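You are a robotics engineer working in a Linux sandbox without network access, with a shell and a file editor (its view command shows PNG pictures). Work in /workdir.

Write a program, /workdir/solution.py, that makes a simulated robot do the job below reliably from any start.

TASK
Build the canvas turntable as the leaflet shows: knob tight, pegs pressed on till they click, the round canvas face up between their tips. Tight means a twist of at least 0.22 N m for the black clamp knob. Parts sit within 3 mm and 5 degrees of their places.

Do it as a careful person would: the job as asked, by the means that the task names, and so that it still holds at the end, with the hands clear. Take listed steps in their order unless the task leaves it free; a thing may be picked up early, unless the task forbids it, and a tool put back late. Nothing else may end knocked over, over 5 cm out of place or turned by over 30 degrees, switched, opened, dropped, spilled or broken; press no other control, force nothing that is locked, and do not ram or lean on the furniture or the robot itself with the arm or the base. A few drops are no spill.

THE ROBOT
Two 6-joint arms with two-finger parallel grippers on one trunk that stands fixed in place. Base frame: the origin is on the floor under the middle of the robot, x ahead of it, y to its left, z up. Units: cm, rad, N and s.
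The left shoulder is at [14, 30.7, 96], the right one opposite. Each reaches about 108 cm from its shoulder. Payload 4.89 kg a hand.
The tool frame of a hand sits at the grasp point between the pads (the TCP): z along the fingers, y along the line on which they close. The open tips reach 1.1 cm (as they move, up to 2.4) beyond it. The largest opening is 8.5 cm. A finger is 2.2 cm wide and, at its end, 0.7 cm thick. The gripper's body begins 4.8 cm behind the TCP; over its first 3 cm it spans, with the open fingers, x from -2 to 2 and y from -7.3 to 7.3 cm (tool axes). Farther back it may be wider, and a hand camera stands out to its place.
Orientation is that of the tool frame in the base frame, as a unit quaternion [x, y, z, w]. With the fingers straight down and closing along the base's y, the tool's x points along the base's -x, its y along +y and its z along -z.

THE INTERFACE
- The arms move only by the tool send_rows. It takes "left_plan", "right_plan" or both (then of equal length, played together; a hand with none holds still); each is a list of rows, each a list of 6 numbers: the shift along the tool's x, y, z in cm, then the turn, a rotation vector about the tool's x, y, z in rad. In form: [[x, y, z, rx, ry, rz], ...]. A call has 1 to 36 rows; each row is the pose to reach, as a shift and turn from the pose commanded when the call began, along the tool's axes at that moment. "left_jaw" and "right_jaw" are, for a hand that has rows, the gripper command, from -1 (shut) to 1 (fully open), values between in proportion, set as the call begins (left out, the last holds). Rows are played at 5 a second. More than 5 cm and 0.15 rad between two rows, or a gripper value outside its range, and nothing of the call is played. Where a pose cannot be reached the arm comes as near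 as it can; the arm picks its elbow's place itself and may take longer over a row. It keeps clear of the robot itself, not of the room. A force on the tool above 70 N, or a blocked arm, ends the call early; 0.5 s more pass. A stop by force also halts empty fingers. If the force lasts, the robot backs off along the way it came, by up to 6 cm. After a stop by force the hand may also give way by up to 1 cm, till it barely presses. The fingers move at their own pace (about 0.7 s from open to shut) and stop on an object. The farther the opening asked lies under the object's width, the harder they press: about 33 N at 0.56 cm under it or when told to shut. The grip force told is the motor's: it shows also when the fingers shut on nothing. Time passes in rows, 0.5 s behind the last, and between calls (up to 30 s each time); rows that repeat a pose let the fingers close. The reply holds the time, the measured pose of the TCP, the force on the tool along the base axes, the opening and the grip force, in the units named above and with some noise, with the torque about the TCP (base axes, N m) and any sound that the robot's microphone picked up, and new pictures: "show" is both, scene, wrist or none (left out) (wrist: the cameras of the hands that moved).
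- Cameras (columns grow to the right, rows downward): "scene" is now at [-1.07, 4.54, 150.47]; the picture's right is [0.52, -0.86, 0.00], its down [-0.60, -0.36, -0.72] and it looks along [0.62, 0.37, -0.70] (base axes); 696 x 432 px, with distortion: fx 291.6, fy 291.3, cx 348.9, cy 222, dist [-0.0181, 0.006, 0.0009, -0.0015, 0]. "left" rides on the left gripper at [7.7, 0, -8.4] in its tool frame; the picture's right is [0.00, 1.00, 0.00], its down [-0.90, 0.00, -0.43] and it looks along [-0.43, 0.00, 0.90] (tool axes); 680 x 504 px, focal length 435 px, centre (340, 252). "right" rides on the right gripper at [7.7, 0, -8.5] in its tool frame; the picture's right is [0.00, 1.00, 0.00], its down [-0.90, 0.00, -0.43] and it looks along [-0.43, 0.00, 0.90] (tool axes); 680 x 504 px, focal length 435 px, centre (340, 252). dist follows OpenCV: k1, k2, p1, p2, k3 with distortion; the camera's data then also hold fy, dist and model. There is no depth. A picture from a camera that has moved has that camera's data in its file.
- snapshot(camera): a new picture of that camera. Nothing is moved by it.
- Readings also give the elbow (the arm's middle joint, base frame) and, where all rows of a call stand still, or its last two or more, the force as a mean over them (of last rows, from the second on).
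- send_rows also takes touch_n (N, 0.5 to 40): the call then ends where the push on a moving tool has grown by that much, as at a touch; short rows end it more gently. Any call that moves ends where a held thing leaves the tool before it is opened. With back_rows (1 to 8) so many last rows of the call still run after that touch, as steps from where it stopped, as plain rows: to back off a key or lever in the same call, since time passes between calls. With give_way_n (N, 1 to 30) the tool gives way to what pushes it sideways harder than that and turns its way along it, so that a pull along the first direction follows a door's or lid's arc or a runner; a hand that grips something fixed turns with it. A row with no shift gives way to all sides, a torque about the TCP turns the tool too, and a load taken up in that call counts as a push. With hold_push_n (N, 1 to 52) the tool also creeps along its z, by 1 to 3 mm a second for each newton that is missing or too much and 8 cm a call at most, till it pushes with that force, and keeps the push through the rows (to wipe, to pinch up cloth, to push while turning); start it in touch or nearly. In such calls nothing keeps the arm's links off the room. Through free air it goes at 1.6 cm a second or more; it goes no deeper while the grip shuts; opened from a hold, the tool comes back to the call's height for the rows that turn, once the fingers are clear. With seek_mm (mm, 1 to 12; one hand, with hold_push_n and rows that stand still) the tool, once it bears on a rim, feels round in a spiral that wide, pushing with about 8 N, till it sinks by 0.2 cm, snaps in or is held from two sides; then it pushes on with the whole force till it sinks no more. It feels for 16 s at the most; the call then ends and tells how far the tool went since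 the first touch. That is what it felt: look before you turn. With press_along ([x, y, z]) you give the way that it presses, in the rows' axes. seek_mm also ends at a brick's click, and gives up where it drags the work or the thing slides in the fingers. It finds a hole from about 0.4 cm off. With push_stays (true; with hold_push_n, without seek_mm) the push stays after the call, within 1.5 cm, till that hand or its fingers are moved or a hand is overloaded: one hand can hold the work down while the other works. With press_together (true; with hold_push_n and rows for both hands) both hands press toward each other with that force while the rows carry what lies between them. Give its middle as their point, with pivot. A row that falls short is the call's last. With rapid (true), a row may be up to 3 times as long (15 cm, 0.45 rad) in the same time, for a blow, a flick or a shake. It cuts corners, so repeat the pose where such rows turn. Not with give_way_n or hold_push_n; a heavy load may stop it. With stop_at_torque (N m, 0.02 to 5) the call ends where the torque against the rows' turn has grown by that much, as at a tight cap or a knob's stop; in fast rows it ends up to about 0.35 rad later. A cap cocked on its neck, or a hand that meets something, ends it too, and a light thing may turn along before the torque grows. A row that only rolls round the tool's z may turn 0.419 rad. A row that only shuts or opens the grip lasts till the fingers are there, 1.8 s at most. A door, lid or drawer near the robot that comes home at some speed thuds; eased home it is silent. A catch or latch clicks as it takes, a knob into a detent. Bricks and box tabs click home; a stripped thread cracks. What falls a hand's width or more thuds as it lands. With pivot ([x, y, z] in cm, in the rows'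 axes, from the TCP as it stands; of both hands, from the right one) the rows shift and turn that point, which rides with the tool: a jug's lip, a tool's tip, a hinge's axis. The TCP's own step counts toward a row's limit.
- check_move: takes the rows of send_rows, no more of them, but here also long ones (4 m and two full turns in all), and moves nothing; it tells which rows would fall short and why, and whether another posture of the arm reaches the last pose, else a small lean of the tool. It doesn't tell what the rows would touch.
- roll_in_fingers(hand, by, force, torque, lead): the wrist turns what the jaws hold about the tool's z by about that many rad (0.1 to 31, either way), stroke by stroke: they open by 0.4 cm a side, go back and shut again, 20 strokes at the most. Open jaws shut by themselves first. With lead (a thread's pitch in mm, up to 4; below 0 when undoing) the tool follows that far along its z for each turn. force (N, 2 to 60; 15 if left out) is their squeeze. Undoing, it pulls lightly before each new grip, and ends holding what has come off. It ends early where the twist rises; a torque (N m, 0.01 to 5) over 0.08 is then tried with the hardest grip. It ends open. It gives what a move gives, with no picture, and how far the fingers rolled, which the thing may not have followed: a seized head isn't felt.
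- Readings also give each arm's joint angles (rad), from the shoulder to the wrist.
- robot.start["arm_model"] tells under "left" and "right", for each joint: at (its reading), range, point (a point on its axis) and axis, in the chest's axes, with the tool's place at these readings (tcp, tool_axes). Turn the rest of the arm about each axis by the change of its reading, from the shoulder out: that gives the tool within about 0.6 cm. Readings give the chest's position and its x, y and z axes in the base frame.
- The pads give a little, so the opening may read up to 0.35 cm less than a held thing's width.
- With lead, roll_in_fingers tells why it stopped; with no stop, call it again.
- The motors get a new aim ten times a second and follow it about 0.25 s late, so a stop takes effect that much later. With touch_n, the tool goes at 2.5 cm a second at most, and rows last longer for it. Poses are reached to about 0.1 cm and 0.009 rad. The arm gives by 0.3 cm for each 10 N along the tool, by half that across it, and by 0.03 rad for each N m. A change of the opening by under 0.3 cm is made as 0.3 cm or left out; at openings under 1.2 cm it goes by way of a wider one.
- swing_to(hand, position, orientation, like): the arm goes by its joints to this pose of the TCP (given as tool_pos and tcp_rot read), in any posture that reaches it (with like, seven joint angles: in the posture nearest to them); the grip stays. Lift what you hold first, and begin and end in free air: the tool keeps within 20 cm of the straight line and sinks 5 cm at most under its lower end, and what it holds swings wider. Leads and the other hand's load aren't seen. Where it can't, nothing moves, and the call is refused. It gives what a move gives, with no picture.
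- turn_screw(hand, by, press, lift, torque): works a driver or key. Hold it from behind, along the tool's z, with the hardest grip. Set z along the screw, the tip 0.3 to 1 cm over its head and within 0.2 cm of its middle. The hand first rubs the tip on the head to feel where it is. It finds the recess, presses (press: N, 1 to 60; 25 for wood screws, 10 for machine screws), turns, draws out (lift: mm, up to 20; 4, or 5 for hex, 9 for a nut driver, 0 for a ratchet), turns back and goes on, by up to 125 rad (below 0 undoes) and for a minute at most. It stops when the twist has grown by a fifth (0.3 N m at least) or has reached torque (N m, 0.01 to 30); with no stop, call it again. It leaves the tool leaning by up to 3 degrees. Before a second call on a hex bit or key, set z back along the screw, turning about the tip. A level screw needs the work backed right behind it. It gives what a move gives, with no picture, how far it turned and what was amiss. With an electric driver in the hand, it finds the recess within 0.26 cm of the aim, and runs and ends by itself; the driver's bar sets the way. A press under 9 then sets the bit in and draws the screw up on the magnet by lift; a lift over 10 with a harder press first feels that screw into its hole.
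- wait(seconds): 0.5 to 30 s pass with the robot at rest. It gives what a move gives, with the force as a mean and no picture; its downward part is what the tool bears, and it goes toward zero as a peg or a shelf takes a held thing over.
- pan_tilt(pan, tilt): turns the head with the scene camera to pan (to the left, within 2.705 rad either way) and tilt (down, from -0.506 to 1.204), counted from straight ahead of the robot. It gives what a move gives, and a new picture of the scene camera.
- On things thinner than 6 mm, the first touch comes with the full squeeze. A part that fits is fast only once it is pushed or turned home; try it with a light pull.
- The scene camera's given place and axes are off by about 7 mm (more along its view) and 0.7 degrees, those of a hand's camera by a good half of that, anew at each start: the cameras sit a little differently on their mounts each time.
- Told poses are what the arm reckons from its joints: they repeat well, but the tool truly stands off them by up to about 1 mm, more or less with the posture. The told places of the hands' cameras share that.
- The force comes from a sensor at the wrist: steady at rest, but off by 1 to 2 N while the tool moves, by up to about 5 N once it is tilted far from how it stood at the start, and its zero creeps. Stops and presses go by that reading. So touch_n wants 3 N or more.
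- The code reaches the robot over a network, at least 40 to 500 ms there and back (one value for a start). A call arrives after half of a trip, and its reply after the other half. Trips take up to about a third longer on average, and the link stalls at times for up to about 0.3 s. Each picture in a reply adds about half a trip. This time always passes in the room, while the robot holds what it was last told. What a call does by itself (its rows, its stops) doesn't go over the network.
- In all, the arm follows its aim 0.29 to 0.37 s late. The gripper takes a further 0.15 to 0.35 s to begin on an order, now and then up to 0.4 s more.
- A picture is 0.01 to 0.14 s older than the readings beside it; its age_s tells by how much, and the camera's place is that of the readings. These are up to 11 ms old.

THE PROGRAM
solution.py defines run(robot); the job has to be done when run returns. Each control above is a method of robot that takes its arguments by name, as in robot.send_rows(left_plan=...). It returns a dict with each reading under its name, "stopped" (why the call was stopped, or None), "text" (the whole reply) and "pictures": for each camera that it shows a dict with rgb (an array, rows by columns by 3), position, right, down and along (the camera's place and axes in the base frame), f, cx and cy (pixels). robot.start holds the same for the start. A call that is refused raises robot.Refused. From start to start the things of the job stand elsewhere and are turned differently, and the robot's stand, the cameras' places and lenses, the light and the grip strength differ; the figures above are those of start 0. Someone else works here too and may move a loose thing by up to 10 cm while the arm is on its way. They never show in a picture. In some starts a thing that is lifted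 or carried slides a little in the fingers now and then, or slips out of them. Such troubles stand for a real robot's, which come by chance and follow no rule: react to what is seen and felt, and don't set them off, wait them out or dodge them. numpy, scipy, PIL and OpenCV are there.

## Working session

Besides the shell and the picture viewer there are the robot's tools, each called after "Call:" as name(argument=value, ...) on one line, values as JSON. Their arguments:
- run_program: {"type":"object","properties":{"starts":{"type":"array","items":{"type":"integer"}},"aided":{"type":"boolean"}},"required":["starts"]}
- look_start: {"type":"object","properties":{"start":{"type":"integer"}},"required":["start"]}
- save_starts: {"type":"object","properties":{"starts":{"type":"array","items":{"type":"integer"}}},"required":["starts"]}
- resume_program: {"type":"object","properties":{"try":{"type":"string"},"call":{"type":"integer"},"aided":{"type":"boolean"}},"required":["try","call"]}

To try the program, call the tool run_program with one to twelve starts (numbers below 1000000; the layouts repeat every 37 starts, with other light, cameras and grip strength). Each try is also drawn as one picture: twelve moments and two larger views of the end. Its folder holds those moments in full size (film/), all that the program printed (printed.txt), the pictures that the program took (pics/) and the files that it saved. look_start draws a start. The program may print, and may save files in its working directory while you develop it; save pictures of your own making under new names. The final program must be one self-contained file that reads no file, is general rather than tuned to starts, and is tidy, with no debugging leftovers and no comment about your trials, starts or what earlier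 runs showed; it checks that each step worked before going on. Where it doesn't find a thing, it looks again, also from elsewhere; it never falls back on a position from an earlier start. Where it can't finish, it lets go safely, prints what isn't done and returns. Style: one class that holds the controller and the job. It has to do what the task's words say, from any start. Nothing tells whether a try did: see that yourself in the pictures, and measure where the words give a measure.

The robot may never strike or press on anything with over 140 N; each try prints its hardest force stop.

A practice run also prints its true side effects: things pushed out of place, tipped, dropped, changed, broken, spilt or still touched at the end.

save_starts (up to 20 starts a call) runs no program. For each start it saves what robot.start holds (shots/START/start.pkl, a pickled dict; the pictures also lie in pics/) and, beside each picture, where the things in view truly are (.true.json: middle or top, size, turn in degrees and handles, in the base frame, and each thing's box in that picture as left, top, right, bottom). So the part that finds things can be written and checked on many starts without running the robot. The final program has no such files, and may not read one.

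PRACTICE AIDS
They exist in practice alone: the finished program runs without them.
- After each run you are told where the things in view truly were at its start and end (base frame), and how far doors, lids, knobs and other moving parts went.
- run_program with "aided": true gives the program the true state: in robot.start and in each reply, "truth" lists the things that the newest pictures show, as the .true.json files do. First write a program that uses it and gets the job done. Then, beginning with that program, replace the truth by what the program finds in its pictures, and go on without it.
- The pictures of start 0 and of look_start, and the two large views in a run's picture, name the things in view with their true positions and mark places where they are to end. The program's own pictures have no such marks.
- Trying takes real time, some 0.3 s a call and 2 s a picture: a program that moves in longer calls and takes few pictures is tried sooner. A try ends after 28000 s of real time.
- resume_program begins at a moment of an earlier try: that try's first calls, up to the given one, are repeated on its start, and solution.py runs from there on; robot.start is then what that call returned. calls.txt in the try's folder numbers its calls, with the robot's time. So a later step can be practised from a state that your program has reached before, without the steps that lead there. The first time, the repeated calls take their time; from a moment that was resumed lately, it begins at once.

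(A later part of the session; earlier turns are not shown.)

```bash
cd /workdir; sed -n 420,602p src/a_vision.py
```

```text
    eye = carry(np.linalg.inv(pose), view.camera[:3, 3]) * (1, 1, 0)
    middle, half = np.arctan2(-eye[1], -eye[0]), np.arcsin(radius / np.linalg.norm(eye))
    offsets, heights = np.arange(-0.12, 0.12, 0.0005), np.linspace(0.05, thickness - 0.05, 40)
    ends = []
    for angles in (middle - half - offsets, middle + half + offsets):
        spots = eye + radius / np.tan(half) * np.c_[np.cos(angles), np.sin(angles), 0 * angles]
        pixels = project(view, carry(pose, spots + heights[:, None, None] * UP)).astype(np.float32)
        strip = cv2.remap(24 * np.sqrt(view.smooth + 4), pixels, None, cv2.INTER_CUBIC,
                          borderMode=cv2.BORDER_REPLICATE)
        bands = strip.reshape(10, 4, -1, 3).mean(1)
        slopes = 4 * np.linalg.norm(gaussian_filter1d(bands, 2, axis=1, order=1), axis=2)
        clear = (slopes ** 2 / (slopes ** 2 + (1.5 * view.noise) ** 2)).mean(0)
        likely = clear * np.sqrt(np.sqrt(slopes).mean(0)) * np.exp(-0.5 * (offsets / 0.07) ** 2)
        ends.append(angles[likely.argmax()])
    return pose @ pose_of(eye + radius / np.sin((ends[1] - ends[0]) / 2) * unit(np.mean(ends)))


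def face_colour(view, name, pose):
    """The share of a part's face that shows the part's colour, of what is in sight."""
    inner, outer, height = PARTS[name].face
    spots = np.array([(inner + share * (outer - inner)) * unit(angle) + height * UP
                      for share in (0.15, 0.35, 0.6) for angle in np.arange(0, 6.28, 0.3)])
    spots = carry(pose, spots)
    shown = in_sight(view, spots)
    if shown.mean() < 0.3:
        return 0.0
    columns, rows = project(view, spots[shown]).round().astype(int).T
    return painted(view, PARTS[name].colour)[rows, columns].mean()


def from_above(view, height, cell):
    """The picture laid flat on a level plane: the cells' places, and their pixels for cv2.remap."""
    eye = view.camera[:3, 3]
    drop = eye[2] - height
    middle = eye + 0.7 * drop * view.camera[:3, 2]
    ticks = np.arange(-0.9 * drop, 0.9 * drop, cell)
    places = np.dstack(np.broadcast_arrays(middle[0] + ticks, middle[1] + ticks[:, None], height))
    return places, project(view, places).astype(np.float32)


def round_guesses(view, name, base):
    """Poses at which a circle of the part's size, filled with its colour, shows."""
    inner, outer, height = PARTS[name].face
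    radius = 9 if outer < 2 else 14
    cell = outer / radius
    places, pixels = from_above(view, base + height, cell)
    blur = max(0.5 * cell * view.f / (view.camera[2, 3] - base), 0.3)
    flat = cv2.remap(cv2.GaussianBlur(view.smooth, (0, 0), blur), pixels, None, cv2.INTER_LINEAR,
                     borderMode=cv2.BORDER_REPLICATE)
    edges = edges_of(slopes_of(24 * np.sqrt(flat + 4)), view.noise)
    paint = cv2.remap(painted(view, PARTS[name].colour).astype(np.float32), pixels, None,
                      cv2.INTER_LINEAR)
    ticks = np.arange(-radius - 3, radius + 4)
    spots = ticks + 1j * ticks[:, None]
    rim = np.exp(-0.5 * (np.abs(spots) - radius) ** 2)
    rim = rim / rim.sum() * np.exp(2j * np.angle(spots))
    face = (np.abs(spots) >= inner / cell) & (np.abs(spots) < radius - 1)
    score = cv2.filter2D(edges.real, -1, rim.real) + cv2.filter2D(edges.imag, -1, rim.imag)
    score *= np.minimum(cv2.filter2D(paint, -1, face / face.sum()) / 0.6, 1)
    peaks = (score == maximum_filter(score, radius)) & (score > 0.2)
    return [upright(place - height * UP) for place in places[peaks][np.argsort(-score[peaks])[:7]]]


def arm_guesses(view, base):
    """Poses, either way round, of the purple patches that have an arm's size."""
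    places, pixels = from_above(view, base + 0.7, 0.1)
    paint = cv2.remap(painted(view, PARTS["arm"].colour).astype(np.uint8), pixels, None,
                      cv2.INTER_NEAREST)
    guesses = []
    for contour in cv2.findContours(paint, cv2.RETR_EXTERNAL, cv2.CHAIN_APPROX_SIMPLE)[0]:
        middle, sides, angle = cv2.minAreaRect(contour)
        if 72 < max(sides) < 96 and 17 < min(sides) < 36:
            yaw = np.radians(angle) + np.pi / 2 * (sides[1] > sides[0])
            middle = places[0, 0] + (0.1 * middle[0], 0.1 * middle[1], -0.7)
            guesses += [upright(middle - 0.9 * unit(way), way) for way in (yaw, yaw + np.pi)]
    return guesses


def detect(view, name, base, least=0.55):
    """The level parts of this kind at about this height, best first, each with its support."""
    shape, found = PARTS[name].shape, []
    for guess in arm_guesses(view, base) if name == "arm" else round_guesses(view, name, base):
        slack, twist = max(0.35, PARTS[name].face[1] / 12), 0.0
        if name == "platter":
            guess = sweep(view, shape, guess, [slack, slack, 0, 0, 0, 0])
            guess, slack, twist = best_turn(view, shape, guess), 0.2, 0.04
        elif name == "arm":
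            slack, twist = 0.5, 0.03
        pose = sweep(view, shape, guess, [slack, slack, 0, 0, 0, twist])
        pose, support = fit(view, shape, pose, [1, 1, 0.2, 0, 0, twist])
        if support > least and (name == "arm" or face_colour(view, name, pose) > 0.4):
            found.append((support, pose))
    distinct = []
    for support, pose in sorted(found, key=lambda entry: -entry[0]):
        if all(gap(pose[:3, 3], other[:3, 3]) > 2.1 for _, other in distinct):
            distinct.append((support, pose))
    return distinct


def patch_guesses(view, name, base, known):
    """Poses of a small part lying or leaning at each patch of its colour that isn't a known part's."""
    part, eye = PARTS[name], view.camera[:3, 3]
    places, pixels = from_above(view, base + 1, 0.15)
    paint = cv2.remap(painted(view, part.colour).astype(np.uint8), pixels, None, cv2.INTER_NEAREST)
    for shape, pose in view.blockers[:1] + known:
        back = np.linalg.inv(pose)
        behind = carry(back, eye + 3 * (places[paint > 0] - eye))
        paint[paint > 0] = ~hidden(shape, behind, carry(back, eye), 0.25)
    paint = cv2.morphologyEx(cv2.morphologyEx(paint, cv2.MORPH_OPEN, np.ones((2, 2))),
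                             cv2.MORPH_CLOSE, np.ones((15, 15)))
    centre = np.mean(extent(part.shape, np.eye(4)), 0)
    contours = [contour for contour in cv2.findContours(paint, cv2.RETR_EXTERNAL, cv2.CHAIN_APPROX_SIMPLE)[0]
                if (150 if name in ("arm", "peg") else 25) < cv2.contourArea(contour) < 1500]
    guesses = []
    for contour in sorted(contours, key=cv2.contourArea)[-4:]:
        middle, sides, angle = cv2.minAreaRect(contour)
        middle = places[0, 0] + (0.15 * middle[0], 0.15 * middle[1], 0)
        long = np.radians(angle) + np.pi / 2 * (sides[1] > sides[0])
        if name == "arm":
            turns = product(long + np.array([0, np.pi]), np.linspace(-0.6, 0.6, 7), (-0.4, 0, 0.4))
        else:
            tilts = (0.1, 0.6, 1.2, 1.57, 1.9) if name == "peg" else (0.8, 1.2, 1.57)
            turns = product(long + np.arange(0, 6.28, np.pi / 6), tilts, (0,))
        guesses += [pose_of(middle, Rotation.from_euler("ZYX", angles).as_matrix()) @ pose_of(-centre)
                    for angles in turns]
    return guesses


def detect_askew(view, name, known):
    """Poses of a part that leans, stands on its edge or rests on something, the best first.

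    known: the models and poses of other things that it mustn't be mistaken for.
    """
    part, found = PARTS[name], []
    slack = {"arm": [1.0, 0.5, 0, 0, 0, 0.08], "peg": [0.6, 0.4, 0.6, 0, 0, 0]}.get(
        name, 2 * [max(0.4, part.face[1] / 10)] + [0.3 * (part.face[1] < 5), 0, 0, 0])
    free = [1, 1, 1, 0.15, 0.15, 0.1 * (name in ("arm", "platter"))]
    leans = [0 * UP] + [tilt * unit(way) for tilt in (0.15, 0.4) for way in np.arange(0, 6.2, 0.79)]
    for base in (TABLE + 1.2, 78.0, 82.0) + (86.0,) * (name == "canvas"):
        guesses = patch_guesses(view, name, base, known) if part.face[1] < 5 else []
        if name not in ("arm", "peg"):
            guesses += [turned(guess, lean, carry(guess, part.face[2] * UP))
                        for guess in round_guesses(view, name, base)[:2] for lean in leans]
        guesses = [sweep(view, part.shape, guess, slack) for guess in guesses]
        for pose in sorted(guesses, key=lambda guess: -match(view, part.shape, guess))[:5]:
            if name == "platter":
                pose = best_turn(view, part.shape, pose)
            pose, support = fit(view, part.shape, fit(view, part.shape, pose, free, (5, 4, 3, 2))[0], free)
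            low, high = extent(part.shape, pose)
            if (support > 0.45 and low[2] > TABLE - 1.5
                    and all(gap((low + high) / 2, np.mean(extent(*other), 0)) > 1.4 for other in known)
                    and (name in ("arm", "peg") or tilt_of(pose) > 0.7 or face_colour(view, name, pose) > 0.4)):
                found.append((match(view, part.shape, pose), pose))
    return [pose for score, pose in sorted(found, key=lambda entry: -entry[0]) if score > 0.4]


def seen_twice(view, second, name, guesses):
    """The best pose for two pictures, from guesses made in the first, whose distance is unsure."""
    shape, found = PARTS[name].shape, []
    free = [1, 1, 1, 0.15, 0.15, 0.1 * (name in ("arm", "platter"))]
    for guess in guesses:
        ray = guess[:3, 3] - view.camera[:3, 3]
        pose = max((pose_of(share * ray) @ guess for share in np.arange(-0.12, 0.12, 0.006)),
                   key=lambda trial: match(second, shape, trial))
        for reaches in ((6, 5, 4, 3), (3, 2, 1.5, 1.5)):
            pose, _ = fit(view, shape, pose, free, reaches, [second])
        found.append(pose)
    return max(found, key=lambda pose: match(view, shape, pose) + match(second, shape, pose))


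def match(view, shape, pose):
    """How well the picture's edges follow the model's, from -1 to 1."""
    pixels, normals, _ = edge_samples(view, shape, pose)
    if len(pixels) < 15:
        return -1.0
    columns, rows = pixels.round().astype(int).T
    return np.mean(((normals[:, 0] - 1j * normals[:, 1]) ** 2 * view.edges[rows, columns]).real)


def best_turn(view, shape, pose, period=np.pi / 2):
    """The pose turned about its own axis to where the model matches best."""
    turned = [pose @ upright((0, 0, 0), yaw) for yaw in np.arange(0, period, 0.04)]
    return max(turned, key=lambda trial: match(view, shape, trial))
```

```bash
cd /workdir; sed -n 1,480p src/b_job.py
```

```text
def camera_mount(views):
    """The camera's true pose as seen from its told one, from several views of the laid-out arms."""
    marks = np.array([[x, y, 0.8] for x in (-2.5, 4.0) for y in (-0.8, 0.8)])
    rest, mount, error = PARTS["arm"].rest, np.eye(4), np.inf
    for _ in range(2):
        arms, sightings = [], []
        for view in views:
            view.camera = view.told @ mount
            for _, pose in detect(view, "arm", rest):
                same = [i for i, arm in enumerate(arms) if gap(arm[:3, 3], pose[:3, 3]) < 1.6
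                        and abs(wrap(yaw_of(arm) - yaw_of(pose))) < 0.1]
                if not same:
                    arms.append(pose)
                sightings.append((view, (same or [len(arms) - 1])[0],
                                  project(view, carry(pose, marks))))
        if len(sightings) < len(arms) + len(views):
            break

        def misses(values):
            terms = [values[:3] / 2, values[3:6] / 0.035]
            for view, index, pixels in sightings:
                view.camera = view.told @ nudged(np.eye(4), values[:6])
                x, y, yaw = values[6 + 3 * index:9 + 3 * index]
                terms.append((project(view, carry(upright((x, y, rest), yaw), marks)) - pixels).ravel())
            return np.concatenate(terms)

        guess = np.r_[np.zeros(6), np.ravel([(*arm[:2, 3], yaw_of(arm)) for arm in arms])]
        solved = least_squares(misses, guess, loss="soft_l1", f_scale=0.4, x_scale="jac")
        mount, error = nudged(np.eye(4), solved.x[:6]), np.median(np.abs(solved.fun[6:]))
    return mount, error


# --------------------------------------------------------------------------------------------- job

STEPS = ("washer", "bearing", "platter") + 4 * ("arm",) + ("ring", "knob") + 4 * ("peg",) + ("canvas",)
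KNOB_TWIST, KNOB_HEIGHT, THREAD_PITCH = 0.34, 83.2, 0.125
STILL = [0.0] * 6


def row_of(step):
    rotation = Rotation.from_matrix(step[:3, :3]).as_rotvec()
    return np.r_[step[:3, 3], rotation * (np.linalg.norm(rotation) > 1e-4)]


class TurntableBuilder:
    """Moves the two arms, keeps track of what the camera has seen, and builds the turntable."""

    def __init__(self, robot):
        self.robot = robot
        self.tools, self.clicked = {}, False
        self.held = self.lost = None
        self.take(robot.start)
        told = told_camera(robot.start["pictures"]["left"])
        self.bracket = pose_of((told[:3, 3] - self.tool[:3, 3]) @ told[:3, :3] @ CAMERA_AXES.T,
                               CAMERA_AXES)
        self.mount = np.eye(4)
        self.bases = {hand: np.array(robot.start["arm_model"][hand]["point"][0], float)
                      for hand in self.tools}
        self.to_do = list(STEPS)
        self.loose = {name: [] for name in STEPS}
        self.stand = None
        self.pieces = [("foot", 0.0, 0.0, 0.0)]
        self.steadying = False
        self.rack = self.homes = None
        self.blocked = []
        self.idle_force = 0.0
        self.canvas_aim = np.zeros(3)

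    # Moving

    @property
    def tool(self):
        return self.tools["left"]

    def take(self, reply):
        """Notes the readings of a reply; interrupts the work if they show that a part is lost."""
        self.reading = reply
        self.clicked |= any(line.startswith("heard") and ("snap" in line or "click" in line)
                            for line in reply["text"].splitlines())
        for hand in ("left", "right"):
            self.tools[hand] = pose_of(reply[hand + "_tool_pos"],
                                       Rotation.from_quat(reply[hand + "_tcp_rot"]).as_matrix())
        if self.held and (reply["left_opening"] < max(self.held.hold.width - 0.6, 0.12)
                          or "left the tool" in str(reply.get("stopped"))):
            name, self.lost, self.held = self.held.name, self.tool @ self.held.grip, None
            raise InterruptedError(f"The {name} slipped from the fingers.")

    def send(self, rows, hand="left", opening=None, **options):
        """Plays rows; tells whether the call was stopped."""
        options[hand + "_plan"] = [[float(value) for value in row] for row in rows]
        if opening is not None:
            options[hand + "_jaw"] = float(np.clip(opening / 4.25 - 1, -1, 1))
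        self.take(self.robot.send_rows(**options))
        return bool(self.reading["stopped"])

    def play(self, path, hand="left", opening=None, **options):
        """Takes a hand through the poses in as few calls as may be; tells whether it was stopped."""
        while path:
            back, rows = np.linalg.inv(self.tools[hand]), []
            while path and len(rows) < 36 and (not rows or np.linalg.norm(rows[-1][3:]) < 2.9):
                rows.append(row_of(back @ path[0]))
                path = path[1:]
            if self.send(rows, hand, opening, **options):
                return True
        return False

    def move(self, goal, step=4.0, hand="left", opening=None, **options):
        """A straight move that comes to rest at its goal; tells whether it was stopped."""
        path = stretch(self.tools[hand], goal, step) + [goal] * 2
        return self.play(path, hand, opening, **options)

    def set_opening(self, opening, hand="left"):
        self.send([STILL], hand, opening)

    def easy_heading(self, point):
        """The heading at which the left wrist is in the middle of its range over this point."""
        x, y = point[:2] - self.bases["left"][:2]
        return np.arctan2(y, x) + np.arcsin(13.3 / max(np.hypot(x, y), 20))

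    def wrist_turn(self, point, heading):
        return wrap(heading - self.easy_heading(point))

    def travel(self, goal, opening=None):
        """Goes over everything to a fingers-down pose, the way round that the wrist allows."""
        self.fingers_down_again()
        for _ in range(3):
            start = self.tool
            reach = max(self.held.grip[2, 3] + 0.5, 2.4) if self.held else 2.4
            level = max(81.8, self.top_height()) + 2.2 + reach
            if gap(start[:3, 3], goal[:3, 3]) < 1.0 and min(tilt_of(start), tilt_of(goal)) > 3:
                level = min(level, max(start[2, 3], goal[2, 3]))
            joints = self.reading["left_joint angles"]
            now = joints[6] - joints[0]
            now += wrap(yaw_of(start) + np.pi - now)
            then = self.easy_heading(goal[:3, 3]) + self.wrist_turn(goal[:3, 3], yaw_of(goal) + np.pi)
            up, over = (backed(pose, max(level - pose[2, 3], 0) / -pose[2, 2]) for pose in (start, goal))
            path = stretch(start, up, 3) + stretch(up, over, 4, then - now) + stretch(over, goal, 3)
            self.play(path + [goal] * 2, opening=opening)
            if np.linalg.norm(self.tool[:3, 3] - goal[:3, 3]) < 0.8:
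                return True
        return False

    def swing(self, goal, posture):
        self.take(self.robot.swing_to(
            hand="left", position=goal[:3, 3].tolist(), like=posture,
            orientation=Rotation.from_matrix(goal[:3, :3]).as_quat().tolist()))

    def push(self, force, rows=5, goal=None, **options):
        """Presses straight down with this force, and makes a small step to a goal meanwhile."""
        row = STILL if goal is None else row_of(np.linalg.inv(self.tool) @ goal)
        self.send([row] * rows, hold_push_n=force, press_along=(-UP @ self.tool[:3, :3]).tolist(), **options)

    def ease_off(self):
        """Takes away the push that the arm's spring still holds."""
        for _ in range(4):
            force = self.reading["left_ft_force"][2] - self.idle_force
            if force < 2.5:
                break
            self.play([raised(self.tool, 0.032 * force)] * 3)

    def park_right_hand(self):
        goal = pose_of(self.bases["right"] + (36, 20, 108), fingers_down(0))
        self.move(goal, hand="right")

    # Seeing

    def look(self):
        picture = self.robot.snapshot(camera="left")["pictures"]["left"]
        view = view_of(picture, self.bracket, self.mount, self.reading["left_opening"])
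        self.tools["left"] = view.tool
        return view

    def built(self, pieces=None):
        """The model of the turntable so far, in the frame of its stand."""
        return joined(*((PARTS[name].shape, *place) for name, *place in pieces or self.pieces))

    def has(self, name):
        return sum(piece[0] == name for piece in self.pieces)

    def top_height(self):
        return TABLE + max(post[4] for post in self.built().posts) + (1.0 if self.has("peg") else 0.2)

    def in_work_zone(self, pose):
        """Whether this lies beside or before the foot, and not toward the leaflet behind it."""
        foot = self.stand[:3, 3]
        outward = unit(np.arctan2(foot[1], foot[0]))
        return (pose[:3, 3] - foot) @ outward < 19 and gap(pose[:3, 3], foot) < 56

    def missing(self, name):
        return len(self.loose[name]) < self.to_do.count(name)

    def record(self, view, wanted=None):
        """Brings the places of the loose parts up to date with a picture."""
        before = list(view.blockers)
        for name in set(self.to_do):
            part = PARTS[name]
            if wanted and name != wanted and part.face[1] > 5:
                continue
            view.blockers = before + [(self.built(), self.stand)]
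            if self.rack is not None and name != "canvas":
                view.blockers += [(RACK, self.rack)]
                view.blockers += [(PARTS["canvas"].shape, pose) for pose in self.loose["canvas"]]
            heights = {part.rest, BOARD, TABLE} if name == wanted else {part.rest}
            found = sorted((entry for height in heights for entry in detect(view, name, height)),
                           key=lambda entry: -entry[0])
            circle = np.array([(part.face[1] + 3 * (name == "arm")) * unit(angle) + part.face[2] * UP
                               for angle in np.arange(0, 6.28, 0.4)])
            unseen = [pose for pose in self.loose[name] if not in_sight(view, carry(pose, circle)).all()]
            self.loose[name] = []
            self.note(name, [pose for _, pose in found] + unseen)
            if name == wanted and self.missing(name):
                self.note(name, self.askew(view, name)[:1])
        view.blockers = before

    def askew(self, view, name):
        """Poses of a part of this kind that isn't yet known and doesn't lie as it was laid out."""
        known = [(kind, pose) for kind, places in self.loose.items() for pose in places]
        known += [(piece[0], self.place_of(piece)) for piece in self.pieces if piece[0] == name]
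        known = [(PARTS[kind].shape, pose) for kind, pose in known if PARTS[kind].face[1] < 5]
        return [pose for pose in detect_askew(view, name, known) if self.in_work_zone(pose)]

    def note(self, name, poses):
        for pose in poses:
            if self.in_work_zone(pose) and all(gap(pose[:3, 3], other[:3, 3]) > 2.1
                                               for other in self.loose[name]):
                self.loose[name].append(pose)

    def forget(self, name, pose):
        self.loose[name] = [other for other in self.loose[name] if gap(other[:3, 3], pose[:3, 3]) > 2]

    def overlook(self, point):
        """A picture from high above a point of the table."""
        heading = np.arctan2(point[1], point[0])
        self.travel(viewpoint(np.r_[point[:2], TABLE], heading, 46, 5, -0.2), opening=8.5)
        return self.look()

    def spots_round(self, point):
        """Spots over the table, beside a point and before it, as the robot sees it."""
        outward = np.arctan2(point[1], point[0])
        return [point + ahead * unit(outward) + aside * unit(outward + np.pi / 2) for ahead, aside in
                ((-2, -22), (-2, 24), (0, 0), (-14, 0), (-12, -36), (-12, 36), (8, 14), (6, -12))]

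    def find_foot(self):
        """Looks for the foot where the head faces the table, and round there."""
        scene = self.robot.start["pictures"]["scene"]
        eye, along = np.asarray(scene["position"]), np.asarray(scene["along"])
        aim = eye + along * (TABLE - eye[2]) / along[2]
        aim[:2] *= min(1, 80 / np.hypot(*aim[:2]))
        for spot in [aim] + self.spots_round(aim):
            found = detect(self.overlook(spot), "foot", TABLE)
            if found:
                self.stand = upright(np.r_[found[0][1][:2, 3], TABLE])
                return
        raise RuntimeError("the foot isn't to be seen")

    def survey(self):
        """Finds all parts from above, and calibrates the camera on the arms."""
        views = []
        for spot in self.spots_round(self.stand[:3, 3]):
            views.append(self.overlook(spot))
            self.record(views[-1])
            if all(len(places) >= STEPS.count(name) for name, places in self.loose.items()):
                break
        if len(self.loose["arm"]) < 2 or not self.loose["peg"] or not self.loose["canvas"]:
            raise RuntimeError("the parts aren't to be seen")
        self.calibrate()
        for view in views:
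            view.camera = view.told @ self.mount
            self.record(view)
        pegs = np.median([pose[:3, 3] for pose in self.loose["peg"]], 0)
        canvas = self.loose["canvas"][0][:3, 3]
        self.rack = upright(np.r_[canvas[:2], TABLE], np.arctan2(*(canvas - pegs)[1::-1]))
        self.homes = {name: list(places) for name, places in self.loose.items()}

    def calibrate(self):
        middle = np.median([pose[:3, 3] for pose in self.loose["arm"]], 0)
        for attempt in range(2):
            views = []
            for swing, height, aside in ((0, 30, -9), (1.3, 32, 0), (2.5, 21, 0), (0.2, 17, 0),
                                         (-1.3, 24, 0), (-2.5, 30, -9)):
                heading = self.easy_heading(middle) + swing - 0.2 * attempt
                point = middle + aside * unit(heading + np.pi / 2)
                self.travel(viewpoint(point, heading, height, 0.27 * height))
                views.append(self.look())
            self.mount, error = camera_mount(views)
            if error < 0.8:
                return
        raise RuntimeError("the hand camera can't be calibrated")

    def follow(self, view, wide=False):
        """Measures where the turntable stands and how its platter is turned; tells whether it could."""
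        spins = self.has("platter")
        shape = self.built(self.pieces[3:] if spins else None)
        twist = 0.1 if spins else 0.0
        guesses = [self.stand]
        if wide:
            name = "platter" if spins else "foot"
            height = PARTS[name].seat or TABLE
            guesses += [upright(np.r_[guess[:2, 3], TABLE], yaw_of(self.stand))
                        for guess in round_guesses(view, name, height)[:3]]
        best, support = None, 0.55
        for guess in guesses:
            if wide and spins:
                guess = best_turn(view, shape, sweep(view, shape, guess, [0.6, 0.6, 0, 0, 0, 0]),
                                  2 * np.pi if self.has("arm") else np.pi / 2)
            pose = sweep(view, shape, guess, [0.7 - 4 * twist] * 2 + [0, 0, 0, twist])
            pose, share = fit(view, shape, pose, [1, 1, 0, 0, 0, twist])
            if share > support:
                best, support = pose, share
        if best is not None:
            self.stand = best
        return best is not None

    def look_at_turntable(self, heading, aim=(0, 0, 0)):
        """Looks at the turntable, and at the held part; gives the picture once the platter rests."""
        height = 22 if self.has("platter") else 20
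        ahead = -0.3 if self.held and self.held.name == "platter" else 5
        for attempt in range(6):
            point = carry(self.stand, 0.5 * np.asarray(aim))
            point[2] = 81.2 if self.has("platter") else 78.4
            if attempt in (2, 4):
                self.travel(viewpoint(point, heading + 0.3 * attempt - 0.9, 40, 2 * ahead - 1))
            else:
                self.travel(viewpoint(point, heading, height, ahead))
            view, before = self.look(), self.stand
            view.blockers += [(PARTS[name].shape, pose) for name, places in self.loose.items()
                              for pose in places if gap(pose[:3, 3], self.stand[:3, 3]) < 10]
            if self.held:
                self.measure_grip(view)
            if self.follow(view) or self.follow(view, wide=True):
                if (attempt not in (2, 4) and gap(before[:3, 3], self.stand[:3, 3]) < 1.5
                        and abs(wrap(yaw_of(before) - yaw_of(self.stand))) < 0.04):
                    return view
        raise RuntimeError("the turntable isn't to be seen at rest")

    def measure_grip(self, view):
        """Measures how the held part sits between the fingers; tells whether it could."""
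        held = self.held
        shape, expected = PARTS[held.name].shape, view.tool @ held.grip
        twist = 0.02 if held.name in ("arm", "platter") else 0.0
        if held.name == "canvas":
            free = [0, 0, 0.1, 0.02, 0.02, 0]
            pose = sweep(view, CANVAS_RIM, expected, [0, 0, 0.25, 0.04, 0.04, 0])
            pose = between_ends(view, fit(view, CANVAS_RIM, pose, free)[0])
            pose, support = fit(view, CANVAS_RIM, pose, free)
            sure = support > 0.25
        else:
            free = [0.5, 0.2, 0.5, 0.01, 0.1, twist]
            pose = sweep(view, shape, expected, [0.4, 0.2, 0, 0, 0, 0])
            pose, _ = fit(view, shape, pose, [0.5, 0.2, 0, 0, 0, twist])
            slid, support = fit(view, shape, pose, free)
            change = np.linalg.inv(pose) @ slid
            if abs(change[2, 3]) > 0.14 or tilt_of(change) > 0.045:
                pose = slid
            for tilts in ([0.0], np.linspace(-0.6, 0.6, 13)):
                for tilt in tilts if support < 0.6 else ():
                    trial = turned(expected, tilt * expected[:3, 1], carry(expected, held.hold.middle * UP))
                    trial = sweep(view, shape, trial, [1.2, 0, 0.9, 0, 0, 0])
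                    trial, share = fit(view, shape, trial, free)
                    if share > support + 0.03:
                        pose, support = trial, share
            sure = support > 0.4
        if sure:
            held.grip = np.linalg.inv(view.tool) @ pose
        view.blockers.append((shape, view.tool @ held.grip))
        return sure

    # Picking up

    def find(self, name):
        """Looks at a loose part from close by, searching first for one that has gone astray."""
        part = PARTS[name]
        height, ahead = (29, 6.5) if part.face[1] > 5 else (21, 5.5)
        spots = self.spots_round(self.stand[:3, 3])
        point = self.homes[name][0][:3, 3] if self.homes[name] else self.rack[:3, 3]
        if self.lost is not None:
            point, self.lost = self.lost[:3, 3], None
            spots = [point, point + (-9, 6, 0), point + (5, -10, 0)] + spots
        misses = 0
        while misses < 5:
            if self.missing(name) and spots:
                self.record(self.overlook(spots.pop(0)), name)
            elif self.loose[name]:
                pose = min(self.loose[name], key=lambda pose: gap(pose[:3, 3], self.stand[:3, 3]))
                point = carry(pose, part.hold.middle * UP) - part.hold.middle * UP
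                heading = self.easy_heading(point) + (0, 0.7, -0.7, 1.4, -1.4)[misses]
                if name != "canvas" and tilt_of(pose) < 0.05 and not misses:
                    heading = yaw_of(self.best_grasp(name, pose)[0]) + np.pi
                self.travel(viewpoint(point, heading, height, ahead),
                            opening=hold_for(name, pose).span if name != "canvas" else 8.5)
                view = self.look()
                self.forget(name, pose)
                remembered = list(self.loose[name])
                self.record(view, name)
                for other in self.loose[name]:
                    if gap(other[:3, 3], pose[:3, 3]) < 2 and all(other is not old for old in remembered):
                        return self.settled(view, name, other)
                spots, misses = [point] + spots, misses + 1
            elif part.face[1] < 5 and gap(point, self.rack[:3, 3]) < 20 and self.shift_canvas():
                spots = [carry(self.rack, (-10, 0, 0))]
            else:
                break
        raise RuntimeError(f"the {name} isn't to be found")

    def settled(self, view, name, pose):
        """A part's pose measured again: level on what bears it, or else with a second picture."""
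        part, eye = PARTS[name], view.camera[:3, 3]
        height = min((part.rest, part.seat, BOARD, TABLE), key=lambda z: abs(z - pose[2, 3]))
        point = eye + (pose[:3, 3] - eye) * (height - eye[2]) / (pose[2, 3] - eye[2])
        twist = 0.05 if name in ("arm", "platter") else 0.0
        best, _ = fit(view, part.shape, upright(point, yaw_of(pose)), [1, 1, 0, 0, 0, twist])
        self.forget(name, pose)
        if name == "canvas" or tilt_of(pose) > 0.07 or abs(height - pose[2, 3]) > 0.7:
            view.blockers.append((self.built(), self.stand))
            guesses = [guess for guess in self.askew(view, name) if gap(guess[:3, 3], point) < 5] + [pose]
            if match(view, part.shape, guesses[0]) > match(view, part.shape, best) + 0.1:
                heading = self.easy_heading(point)
                heading -= 1.2 * np.copysign(1, wrap(yaw_of(view.tool) + np.pi - heading))
                self.travel(viewpoint(point, heading, eye[2] - height, 8))
                second = self.look()
                second.blockers += view.blockers[1:]
                best = seen_twice(view, second, name, guesses[:6])
        self.loose[name].append(best)
        return best

    def roomiest(self, name, place, tools, opening, costs):
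        """Of tool poses at a part's place, the one that best keeps clear of all else, with its room."""
        things = [(self.built(), self.stand), (RACK, self.rack), (BOUNDS, self.rack)]
        things += [(PARTS[kind].shape, pose) for kind, places in self.loose.items() for pose in places
                   if kind != name or gap(pose[:3, 3], place[:3, 3]) > 2]
        balls = np.array([hand_balls(tool, opening, unit(
            self.easy_heading(backed(tool, 24.2)[:3, 3]) + np.pi / 2)) for tool in tools])
        centres, radii = balls[..., :3].reshape(-1, 3), balls[..., 3].ravel()
        room = [distance_to(shape, carry(np.linalg.inv(pose), centres)) for shape, pose in things]
        room.append(np.where(radii > 0, centres[:, 2] - BOARD, 2))
        room.append(np.hypot(*(centres - self.bases["left"])[:, :2].T) - 6)
        room = (np.min(room, 0) - radii).reshape(len(tools), -1).min(1)
        worth = np.minimum(room, 2) - costs - 10 * (room < 0.15)
        for index, tool in enumerate(tools):
            wrist = abs(self.wrist_turn(tool[:3, 3], yaw_of(tool) + np.pi))
            worth[index] -= 0.3 * wrist + 20 * (wrist > 2.75 - 0.5 * (np.pi - tilt_of(tool)))
            worth[index] -= sum(1.5 for other in self.blocked if gap(other[:3, 3], tool[:3, 3]) < 2
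                                and abs(other[:3, 1] @ tool[:3, 1]) > 0.85)
        return tools[worth.argmax()], room[worth.argmax()]

    def grasp_at(self, name, pose, axes):
        """The tool pose with these axes that pinches the part and keeps the tips off the ground."""
        hold = hold_for(name, pose)
        tips = carry(pose, hold.middle * UP) + (hold.middle - hold.tips) * axes[:, 2]
        lowest = extent(PARTS[name].shape, pose)[0][2]
        floor = max(lowest + min(hold.tips, 0.08), (BOARD if lowest > BOARD - 0.3 else TABLE) + 0.08)
        corner = tips[2] - np.abs(axes[2, :2]) @ (1.1, hold.width / 2 + 1)
        return backed(pose_of(tips + max(floor - corner, 0) * UP, axes), finger_reach(hold.width))

    def best_grasp(self, name, pose):
        """How to take a part: along its axis if that can be done, else leaning; with the room left."""
        count = {"arm": 2, "platter": 4}.get(name, 24)
        if count == 24:
            way = np.arctan2(pose[2, 1], pose[2, 0]) if tilt_of(pose) > 0.02 else (
                self.easy_heading(pose[:3, 3]) - yaw_of(pose))
            pose = pose @ upright((0, 0, 0), way)
        tools, costs = [], []
        hold = hold_for(name, pose)
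        for lean in (0, 0.6, -0.6, -0.8, -1.0)[:1 if name == "platter" or hold.width < 1 else 5]:
            for heading in 2 * np.pi * np.arange(count) / count:
                axes = pose[:3, :3] @ fingers_down(heading, lean)
                if axes[2, 2] < -0.5:
                    tools.append(self.grasp_at(name, pose, axes))
                    costs.append(4 * (lean != 0) + abs(lean) + 5 * abs(axes[2, 1]))
        if not tools:
            raise RuntimeError(f"the {name} lies upside down")
        return self.roomiest(name, pose, tools, hold.span, np.array(costs))

    def grasp(self, name):
        """Closes the fingers on a loose part; tells whether it got that far."""
        part, pose = PARTS[name], self.find(name)
        goal, room = self.best_grasp(name, pose)
        if room < 0.15 and self.make_room(name, pose):
```

```bash
cd /workdir; sed -n 480,952p src/b_job.py
```

```text
        if room < 0.15 and self.make_room(name, pose):
            return False
        if name != "arm":
            pose = pose @ upright((0, 0, 0), yaw_of(np.linalg.inv(pose) @ goal) + np.pi)
        hold = hold_for(name, pose)
        if self.travel(backed(goal, 3.5), opening=hold.span):
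            view = self.look()
            view.blockers += [(self.built(), self.stand), (RACK, self.rack)]
            slack = float(tilt_of(pose) > 0 or pose[2, 3] not in (part.rest, BOARD, TABLE))
            pose = sweep(view, part.shape, pose, [0.3, 0.3, 0.3 * slack, 0, 0, 0])
            pose, support = fit(view, part.shape, pose, [1, 1, 0.3 * slack, 0.03 * slack, 0.03 * slack,
                                                         0.03 * (name in ("arm", "platter"))])
            if support < 0.45:
                return False
            goal = self.grasp_at(name, pose, self.tool[:3, :3])
            if self.move(goal, 0.5, touch_n=5):
                self.move(backed(self.tool, 0.1))
        if np.linalg.norm(self.tool[:3, 3] - goal[:3, 3]) > 0.3 + 0.6 * (hold.middle - hold.tips):
            self.blocked.append(goal)
            self.move(backed(self.tool, 3.5))
            return False
        self.set_opening(0)
        grip = np.linalg.inv(self.tool) @ pose
        grip[1, 3] = 0
        self.held = SimpleNamespace(name=name, grip=grip, hold=hold)
        self.forget(name, pose)
        return True

    def vacant(self, names):
        """The places where parts of these kinds were laid out and nothing lies now."""
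        return [home for name in names for home in self.homes[name] if all(
            gap(home[:3, 3], pose[:3, 3]) > 3.5 for places in self.loose.values() for pose in places)]

    def set_down(self):
        """Stands the held part upright on a vacant place of its kind, to be taken anew."""
        name, grip = self.held.name, self.held.grip
        shape, tools, places = PARTS[name].shape, [], []
        for home in self.vacant([name]) or self.homes[name]:
            for yaw in np.arange(0, 6.28, np.pi if name == "arm" else np.pi / 12):
                pose = home @ upright((0, 0, 0), yaw)
                shift = np.mean(extent(shape, home), 0) - np.mean(extent(shape, pose), 0)
                places.append(pose_of(shift) @ pose)
                tools.append(places[-1] @ np.linalg.inv(grip))
        goal = self.roomiest(name, self.stand, tools, self.held.hold.span, 0)[0]
        self.travel(raised(goal, 3))
        self.move(raised(goal, -0.4), 0.3, touch_n=4)
        self.release()
        self.loose[name].append(goal @ grip)
        self.move(backed(self.tool, 5), 1.5)

    def make_room(self, name, pose):
        """Frees a part that the fingers can't get round; tells whether it tried."""
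        if gap(pose[:3, 3], self.rack[:3, 3]) < 12 and self.shift_canvas():
            return True
        homes = self.vacant(("bearing", "ring", "knob"))
        if name == "peg" or tilt_of(pose) > 0.1 or abs(pose[2, 3] - BOARD) > 0.3 or not homes:
            return False
        way = min((home[:3, 3] - pose[:3, 3] for home in homes), key=np.linalg.norm) * (1, 1, 0)
        way *= min(1, 8 / np.linalg.norm(way))
        axes = fingers_down(np.arctan2(-way[1], -way[0]), 0.35)
        top = backed(pose_of(carry(pose, PARTS[name].face[2] * UP) + 0.7 * axes[:, 2], axes), 3.0)
        self.travel(backed(top, 2), opening=0)
        self.move(backed(top, -1), 0.3, touch_n=4)
        start = self.tool
        self.play(stretch(start, pose_of(way) @ start, 0.4), hold_push_n=5,
                  press_along=(-UP @ start[:3, :3]).tolist())
        self.move(backed(self.tool, 3), 1.0)
        self.forget(name, pose)
        self.lost = self.tool
        return True

    def shift_canvas(self):
        """Slides the canvas along its rack, off what lies under it; tells whether it did."""
        if not self.loose["canvas"] or gap(self.loose["canvas"][0][:3, 3], self.rack[:3, 3]) > 2:
            return False
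        start, end = (pose_of(carry(self.rack, (along, 0, 7.8)), fingers_down(yaw_of(self.rack)))
                      for along in (-10, -3.4))
        self.travel(raised(start, 2), opening=0)
        self.move(start, 0.5, touch_n=5)
        self.move(end, 0.4, touch_n=10)
        self.move(start, 1.5)
        self.loose["canvas"] = [upright(carry(self.rack, (5.3, 0, PARTS["canvas"].rest - TABLE)))]
        return True

    # Putting on

    def next_piece(self, name):
        """Where the next part of this kind belongs: (name, height, radius, bearing) on the stand."""
        radius = {"arm": ARM_RADIUS, "peg": STUD_RADIUS}.get(name, 0.0)
        taken = [piece[3] for piece in self.pieces if piece[0] == name]
        options = [(name, PARTS[name].seat - TABLE, radius, row)
                   for row in (ROWS if radius else [0.0]) if row not in taken]
        begun = [piece for piece in options if self.held and self.on_pin(piece)]
        if name == "arm" and not begun:
            back = np.pi * (self.held.grip[0, 0] > 0)
            return min(options, key=lambda piece: abs(self.wrist_turn(
                self.stand[:3, 3], yaw_of(self.stand) + piece[3] + back)))
        return (begun + options)[0]

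    def place_of(self, piece):
        """A piece's pose; a peg is turned along its arm, other round parts to a gap between two arms."""
        name, height, radius, bearing = piece
        yaw, between = yaw_of(self.stand) + bearing, self.gap_heading()
        yaw = {"arm": yaw, "peg": between + wrap(yaw - between, np.pi)}.get(name, between)
        return upright(carry(self.stand, radius * unit(bearing) + height * UP), yaw)

    def gap_heading(self):
        easy = self.easy_heading(self.stand[:3, 3])
        return easy + wrap(yaw_of(self.stand) - easy, np.pi / 2)

    def target(self, view, piece):
        """The pose at which the held part has to end; a peg goes by the arm that carries it."""
        seat = self.place_of(piece)
        if piece[0] == "peg":
            arm = self.place_of(("arm", PARTS["arm"].seat - TABLE, ARM_RADIUS, piece[3]))
            view.blockers.append((self.built([p for p in self.pieces if p[0] in ("ring", "knob")]),
                                  self.stand))
            arm, support = fit(view, PARTS["arm"].shape, arm, [0.1, 0.1, 0, 0, 0, 0.02])
            if support > 0.5:
                seat[:2, 3] = carry(arm, [STUD_RADIUS - ARM_RADIUS, 0, 0])[:2]
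        return seat

    def holding(self, pose):
        """The tool pose at which the held part has this pose."""
        return pose @ np.linalg.inv(self.held.grip)

    @property
    def carried(self):
        """The pose of the held part."""
        return self.tool @ self.held.grip

    def on_pin(self, piece):
        """Whether the held part is threaded over its pin."""
        now, seat = self.carried, self.place_of(piece)
        return (gap(now[:3, 3], seat[:3, 3]) < 0.4 and tilt_of(now) < 0.15
                and now[2, 3] < PARTS[piece[0]].pin + 0.1
                and (piece[0] != "arm" or abs(wrap(yaw_of(now) - yaw_of(seat))) < 0.15))

    def thread(self, piece):
        """Brings the held part over its pin and lowers it till it touches; tells whether it got there."""
        part = PARTS[piece[0]]
        heading = yaw_of(self.holding(self.place_of(piece))) + np.pi
        seat = self.target(self.look_at_turntable(heading, piece[2] * unit(piece[3])), piece)
        for _ in range(3):
            if self.move(self.holding(raised(seat, part.pin + 0.5 - part.seat)), 2.5, touch_n=8):
                return False
            self.measure_grip(self.look())
            now = self.carried
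            if gap(now[:3, 3], seat[:3, 3]) < 0.25 and tilt_of(now) < 0.03:
                break
        self.idle_force = self.reading["left_ft_force"][2]
        above = pose_of(np.r_[seat[:2, 3] - now[:2, 3], part.pin - now[2, 3]]) @ self.tool
        depths = np.r_[np.arange(-0.35, 0.6, 0.08), np.arange(0.7, part.pin - part.seat + 0.5, 0.25)]
        self.play([raised(above, -depth) for depth in depths], touch_n=4)
        return True

    def work_down(self, name):
        """Pushes, twists and wiggles the held part down its pin; tells whether it went all the way."""
        part = PARTS[name]
        enough = part.seat + {"washer": 0.5, "peg": 0.5}.get(name, 0.17)
        tries = [(10, 0, 0), (10, 0, 2), (10, 0, 4)]
        if name not in ("arm", "peg"):
            tries = [(5, 0, 0)] + 5 * [(5, 0.11, 0)] + [(8, 0, 2)] + 5 * [(8, -0.11, 0)] + [(10, 0, 4)]
        for force, twist, seek in tries:
            before = self.carried
            if before[2, 3] < enough:
                break
            self.push(force, goal=turned(self.tool, twist * UP, before[:3, 3]) if twist else None,
                      **{"seek_mm": seek} if seek else {})
            if enough < self.carried[2, 3] < before[2, 3] - 0.3 and name != "peg":
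                self.move(raised(self.tool, part.seat - 0.3 - self.carried[2, 3]), 0.25, touch_n=5)
        return self.carried[2, 3] < enough

    def click_peg(self, piece):
        """Presses the held peg, leaning outward as the platter gives; tells whether it clicked."""
        lean = 0.03 * unit(yaw_of(self.stand) + piece[3] + np.pi / 2)
        self.push(28, rows=6, goal=turned(self.tool, lean, np.r_[self.carried[:2, 3], 79.4]))
        for force in (40, 50):
            if not self.clicked:
                self.push(force, rows=6)
        return self.clicked

    def release(self):
        hold, self.held = self.held.hold, None
        self.set_opening(hold.span)

    def seated(self, piece):
        """Looks whether the part lies in its place on the turntable, from a second side if need be."""
        name, before, others = piece[0], self.stand, self.built()
        self.pieces.append(piece)
        point = carry(self.stand, 0.5 * piece[2] * unit(piece[3]))
        point[2] = 81.2 if self.has("platter") else 78.4
        lean = 0.1 if name == "peg" else 0.0
        for aside, height in ((0, 22), (0.6, 26)):
            self.travel(viewpoint(point, self.gap_heading() + aside, height, 5))
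            view = self.look()
            if self.follow(view) or self.follow(view, wide=True):
                view.blockers.append((others, self.stand))
                seat = self.place_of(piece)
                pose = sweep(view, PARTS[name].shape, seat, [0.1, 0.1, 0, lean, lean, 0])
                pose, support = fit(view, PARTS[name].shape, pose, [0.2, 0.2, 0.2, 0.03, 0.03, 0.02])
                if (support > 0.45 and gap(pose[:3, 3], seat[:3, 3]) < 0.3 and tilt_of(pose) < 0.07 + lean
                        and abs(pose[2, 3] - seat[2, 3]) < 0.5 and face_colour(view, name, pose) > 0.3):
                    return True
            self.stand = before
        self.lost = self.place_of(self.pieces.pop())
        return False

    def add(self, name):
        """Fetches a part and puts it on; tells whether it is in its place."""
        if not self.grasp(name):
            return False
        piece, self.clicked = self.next_piece(name), False
        threaded = self.on_pin(piece)
        if not threaded:
            self.move(backed(self.tool, 4), 1.0)
            if not self.measure_grip(self.look()) or self.held.grip[2, 2] > -0.92:
                self.set_down()
                return False
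            if name == "platter":
                x, y, _ = self.stand[:3, 3] - self.bases["right"]
                self.stand = upright(self.stand[:3, 3], np.arctan2(y, x) - ROWS[0])
        for _ in range(4):
            if ((threaded or self.thread(piece)) and self.work_down(name)
                    and (name != "peg" or self.click_peg(piece) or threaded)):
                break
            self.ease_off()
            self.move(raised(self.tool, 3), 1.0)
            threaded = False
        else:
            self.set_down()
            return False
        self.ease_off()
        if name == "platter":
            self.stand = upright(self.stand[:3, 3], yaw_of(self.stand) + wrap(
                yaw_of(self.carried) - yaw_of(self.stand), np.pi / 2))
        self.release()
        if name == "knob":
            self.tighten()
            piece = (name, KNOB_HEIGHT - TABLE, 0.0, 0.0)
        return self.seated(piece)

    # The knob

    def steady_platter(self):
        """Sets the right hand's fingers loosely on both sides of the arm that points toward it."""
        x, y, _ = self.stand[:3, 3] - self.bases["right"]
        heading = np.arctan2(y, x) + wrap(yaw_of(self.stand) + ROWS[0] - np.arctan2(y, x), np.pi / 2)
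        axes = fingers_down(heading, 0.9)
        tips = np.r_[self.stand[:2, 3], 81.25] - 8.4 * unit(heading)
        goal = pose_of(tips - 2.35 * axes[:, 2], axes)
        self.steadying = True
        self.move(pose_of(goal[:3, 3] - 16 * unit(heading) + 14 * UP, axes), hand="right", opening=5.0)
        self.move(raised(goal, 3), 2.5, hand="right")
        self.move(goal, 0.5, hand="right", touch_n=5)
        if self.tools["right"][2, 3] > goal[2, 3] + 0.45:
            raise RuntimeError("the right hand can't get at the platter")
        self.set_opening(2.6, "right")

    def free_platter(self):
        if self.steadying:
            self.set_opening(5.0, "right")
            tool = self.tools["right"]
            back = -14 * unit(yaw_of(tool) + np.pi) + 14 * UP
            away = pose_of(tool[:3, 3] + back, tool[:3, :3])
            self.play(stretch(tool, raised(tool, 3), 1.5) + stretch(raised(tool, 3), away), "right")
            self.park_right_hand()
            self.steadying = False

    def roll(self, angle, step, lead=0.0, **options):
        """Turns the tool about its own axis, following a thread; tells whether it was stopped."""
        count = int(np.ceil(abs(angle) / step))
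        angles = angle * np.arange(1, count + 1) / count
        return self.send([[0, 0, lead * a / (2 * np.pi), 0, 0, a] for a in angles], **options)

    def turn_left_over(self):
        """How far the left wrist can still turn clockwise."""
        return self.reading["left_joint angles"][6] + 2.8

    def regrip_knob(self):
        self.set_opening(5.4)
        self.roll(self.turn_left_over() - 5.6, 0.39)
        self.set_opening(0)

    def tighten(self):
        """Screws the knob down, stroke by stroke, until the wrist feels the twist."""
        knob, axis = PARTS["knob"], self.stand[:3, 3]
        height = knob.seat + knob.hold.tips + finger_reach(knob.hold.width)
        self.move(pose_of(np.r_[axis[:2], height], fingers_down(self.gap_heading())), 1.0)
        self.steady_platter()
        self.regrip_knob()
        self.push(5, rows=3)
        for _ in range(14):
            if self.roll(self.turn_left_over(), 0.3, THREAD_PITCH, stop_at_torque=0.15):
                break
            self.regrip_knob()
        else:
            raise RuntimeError("the knob turns without getting tight")
        twist = 0.0
        for _ in range(25):
            if self.turn_left_over() < 0.15:
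                self.regrip_knob()
            angle = np.clip(KNOB_TWIST - twist, 0.04, 0.14)
            self.send([[0, 0, 0, 0, 0, angle * share] for share in (0.3, 0.6, 1, 1, 1)])
            twist = self.reading["left_moment"][2]
            if twist > KNOB_TWIST:
                break
        else:
            raise RuntimeError("the knob doesn't get tight")
        self.set_opening(5.6)
        self.move(raised(self.tool, 5), 2.0)
        self.free_platter()

    # The canvas

    @staticmethod
    def sideways(heading, dip=0.0):
        """Tool axes with one finger above the other, the camera on the right."""
        return fingers_down(heading, np.pi / 2 - dip) @ turn(-np.pi / 2 * UP)

    def fingers_down_again(self):
        """Draws a level hand back, lifts it and swings it into its usual posture."""
        if abs(self.tool[2, 1]) > 0.8:
            back = backed(self.tool, 4.6)
            high = pose_of(np.r_[back[:2, 3], 99.0], self.sideways(np.arctan2(*back[1::-1, 2]), 0.4))
            self.play(stretch(self.tool, back, 1.0) + stretch(back, high, 2.0) + [high])
            point = np.r_[self.stand[:2, 3], 103.0]
            self.swing(pose_of(point, fingers_down(self.easy_heading(point))),
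                       [-0.35, 0.1, 0, 1.8, 1.9, 1.57, 0])

    def canvas_heading(self):
        """A heading through a gap between two pegs that keeps the wrist away from the trunk."""
        x, y, _ = self.stand[:3, 3] - self.bases["left"]
        wanted = np.arctan2(y, x) + 0.45
        off = wrap(yaw_of(self.stand) - wanted, np.pi / 2)
        return wanted + off - np.clip(off, -0.22, 0.22)

    def canvas_offset(self):
        """Measures from above where the pegs stand, and how far the canvas lies off their middle."""
        canvas = PARTS["canvas"]
        pegs = self.built([piece for piece in self.pieces if piece[0] in ("arm", "peg")])
        for aside in (0, 0.6):
            seat = upright(np.r_[self.stand[:2, 3], canvas.seat])
            self.travel(viewpoint(seat[:3, 3], self.gap_heading() + aside, 32, 3, -0.2), opening=8.5)
            view = self.look()
            view.blockers.append((model([(0, 0, 8.05, -12, 1.6)]), seat))
            stand = sweep(view, pegs, best_turn(view, pegs, self.stand), [0.3, 0.3, 0, 0, 0, 0.05])
            stand, support = fit(view, pegs, stand, [1, 1, 0, 0, 0, 0.1])
            if support > 0.45:
                self.stand, view.blockers[-1] = stand, (pegs, stand)
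                pose = sweep(view, canvas.shape, seat, [0.8, 0.8, 0, 0, 0, 0])
                pose, _ = fit(view, canvas.shape, pose, [1, 1, 0, 0, 0, 0])
                if match(view, canvas.shape, pose) > 0.15 and face_colour(view, "canvas", pose) > 0.4:
                    return (pose[:3, 3] - stand[:3, 3]) * (1, 1, 0)
        return np.full(3, np.inf)

    def pick_canvas(self):
        """Takes the canvas by its faces, from its rack or off the pegs; tells whether it is held."""
        canvas, pose = PARTS["canvas"], self.find("canvas")
        if extent(canvas.shape, pose)[1][2] < canvas.rest:
            raise RuntimeError("the canvas lies flat, where no finger gets under it")
        heading, dip = yaw_of(self.rack) - 0.09, 0.31
        if gap(pose[:3, 3], self.stand[:3, 3]) < 10:
            self.canvas_offset()
            heading, dip = self.canvas_heading(), 0.1
        slope = turn(np.cross(UP, pose[:3, 2]))
        ahead, left = slope @ unit(heading), slope @ unit(heading + np.pi / 2)
        bite = carry(pose, 0.8 * UP) - 6.25 * ahead + 0.5 * left
        goal = backed(pose_of(bite, slope @ self.sideways(heading, max(dip + ahead[2], 0))), 0.75)
        before = pose_of(-4.8 * ahead) @ goal
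        start = np.r_[62.0, bite[1], 104.0]
        self.travel(pose_of(start, fingers_down(self.easy_heading(start))), opening=3.6)
        self.swing(pose_of(np.r_[before[:2, 3], 99.0], self.sideways(heading, 0.31)),
                   [0.15, 0.7, 0, 1.6, 0.5, -2.3, -1.35])
        self.move(raised(before, 3))
        self.move(before, 0.6, touch_n=6)
        view = self.look()
        seen = sweep(view, canvas.shape, pose, [0.5, 0.5, 0.2, 0, 0, 0])
        seen, support = fit(view, canvas.shape, seen, [0.2, 0.2, 0.1, 0.01, 0.01, 0])
        if support < 0.3 or self.move(goal, 0.5, touch_n=6):
            return False
        self.set_opening(0)
        grip = np.linalg.inv(pose_of(axes=self.sideways(0))) @ pose_of((6.8, -0.5, -0.8))
        self.held = SimpleNamespace(name="canvas", grip=grip, hold=canvas.hold)
        self.loose["canvas"] = []
        self.move(backed(pose_of(bite + 3.5 * UP, self.sideways(heading)), 0.75), 0.4)
        return True

    def lay_canvas(self):
        """Lowers the held canvas between the tips of the pegs, feeling round if it lands on one."""
        pegs = self.built([piece for piece in self.pieces if piece[0] in ("ring", "knob", "peg")])
        self.move(raised(self.tool, 96 - self.tool[2, 3]), 1.5)
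        for height in (8.0, 3.5, 1.8):
            above = np.r_[self.stand[:2, 3], PARTS["canvas"].seat + height]
            self.move(self.holding(upright(above, self.canvas_heading())), 2.5)
            view = self.look()
            self.measure_grip(view)
            stand = sweep(view, pegs, best_turn(view, pegs, self.stand) if height > 5 else self.stand,
                          [0.3, 0.3, 0.2, 0, 0, 0.03])
            stand, support = fit(view, pegs, stand, [1, 1, 0.3, 0, 0, 0.05])
            if support > 0.4:
                self.stand = upright(np.r_[stand[:2, 3], TABLE], yaw_of(stand))
        seat = np.r_[self.stand[:2, 3], PARTS["canvas"].seat] + self.canvas_aim
        goal = pose_of(seat - self.carried[:3, 3]) @ self.tool
        offsets = [0 * UP] + [radius * unit(yaw_of(self.stand) + angle) for radius in (0.3, 0.6)
                              for angle in np.pi / 4 * np.array([0, 4, 2, 6, 1, 5, 3, 7])]
        for offset in offsets:
            self.move(pose_of(offset + 1.5 * UP) @ goal, 0.5)
            self.play([pose_of(offset + height * UP) @ goal for height in np.arange(1.4, -0.6, -0.12)],
                      touch_n=3)
            if self.carried[2, 3] < seat[2] + 0.5:
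                break
            self.play([raised(self.tool, 0.6)])
        for _ in range(4):
            error = (seat + offset - self.carried[:3, 3]) * (1, 1, 0)
            self.play([pose_of(error) @ self.tool] * 2)
            if np.linalg.norm(error) < 0.05:
                break
        self.release()
        self.fingers_down_again()

    def add_canvas(self):
        """Fetches the canvas and lays it on the pegs; tells whether it is in its place."""
        if not self.pick_canvas():
            return False
        self.lay_canvas()
        offset = self.canvas_offset()
        if np.linalg.norm(offset) < 0.23:
            return True
        if np.linalg.norm(offset) < 0.6:
            self.canvas_aim -= 0.7 * offset
        self.lost = self.stand
        return False

    # The whole job

    def attempt(self, name):
        try:
            return self.add_canvas() if name == "canvas" else self.add(name)
        except InterruptedError as slip:
            print(slip)
            return False

    def build(self):
        self.park_right_hand()
        self.find_foot()
        self.survey()
        while self.to_do:
            if not any(self.attempt(self.to_do[0]) for _ in range(8)):
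                raise RuntimeError(f"the {self.to_do[0]} won't go into its place")
            self.to_do.pop(0)

    def let_go(self):
        """Leaves both hands empty and clear of the work."""
        with suppress(InterruptedError):
            if self.held and self.held.name == "canvas":
                self.lay_canvas()
            elif self.held:
                self.set_down()
        self.fingers_down_again()
        self.set_opening(max(self.reading["left_opening"], 5.6))
        self.move(backed(self.tool, 6))
        self.free_platter()


def run(robot):
    builder = TurntableBuilder(robot)
    try:
        builder.build()
        print("The turntable is built.")
    except (RuntimeError, robot.Refused) as trouble:
        print(f"Stopped: {trouble}. Not done: {', '.join(builder.to_do)}.")
        builder.let_go()
```

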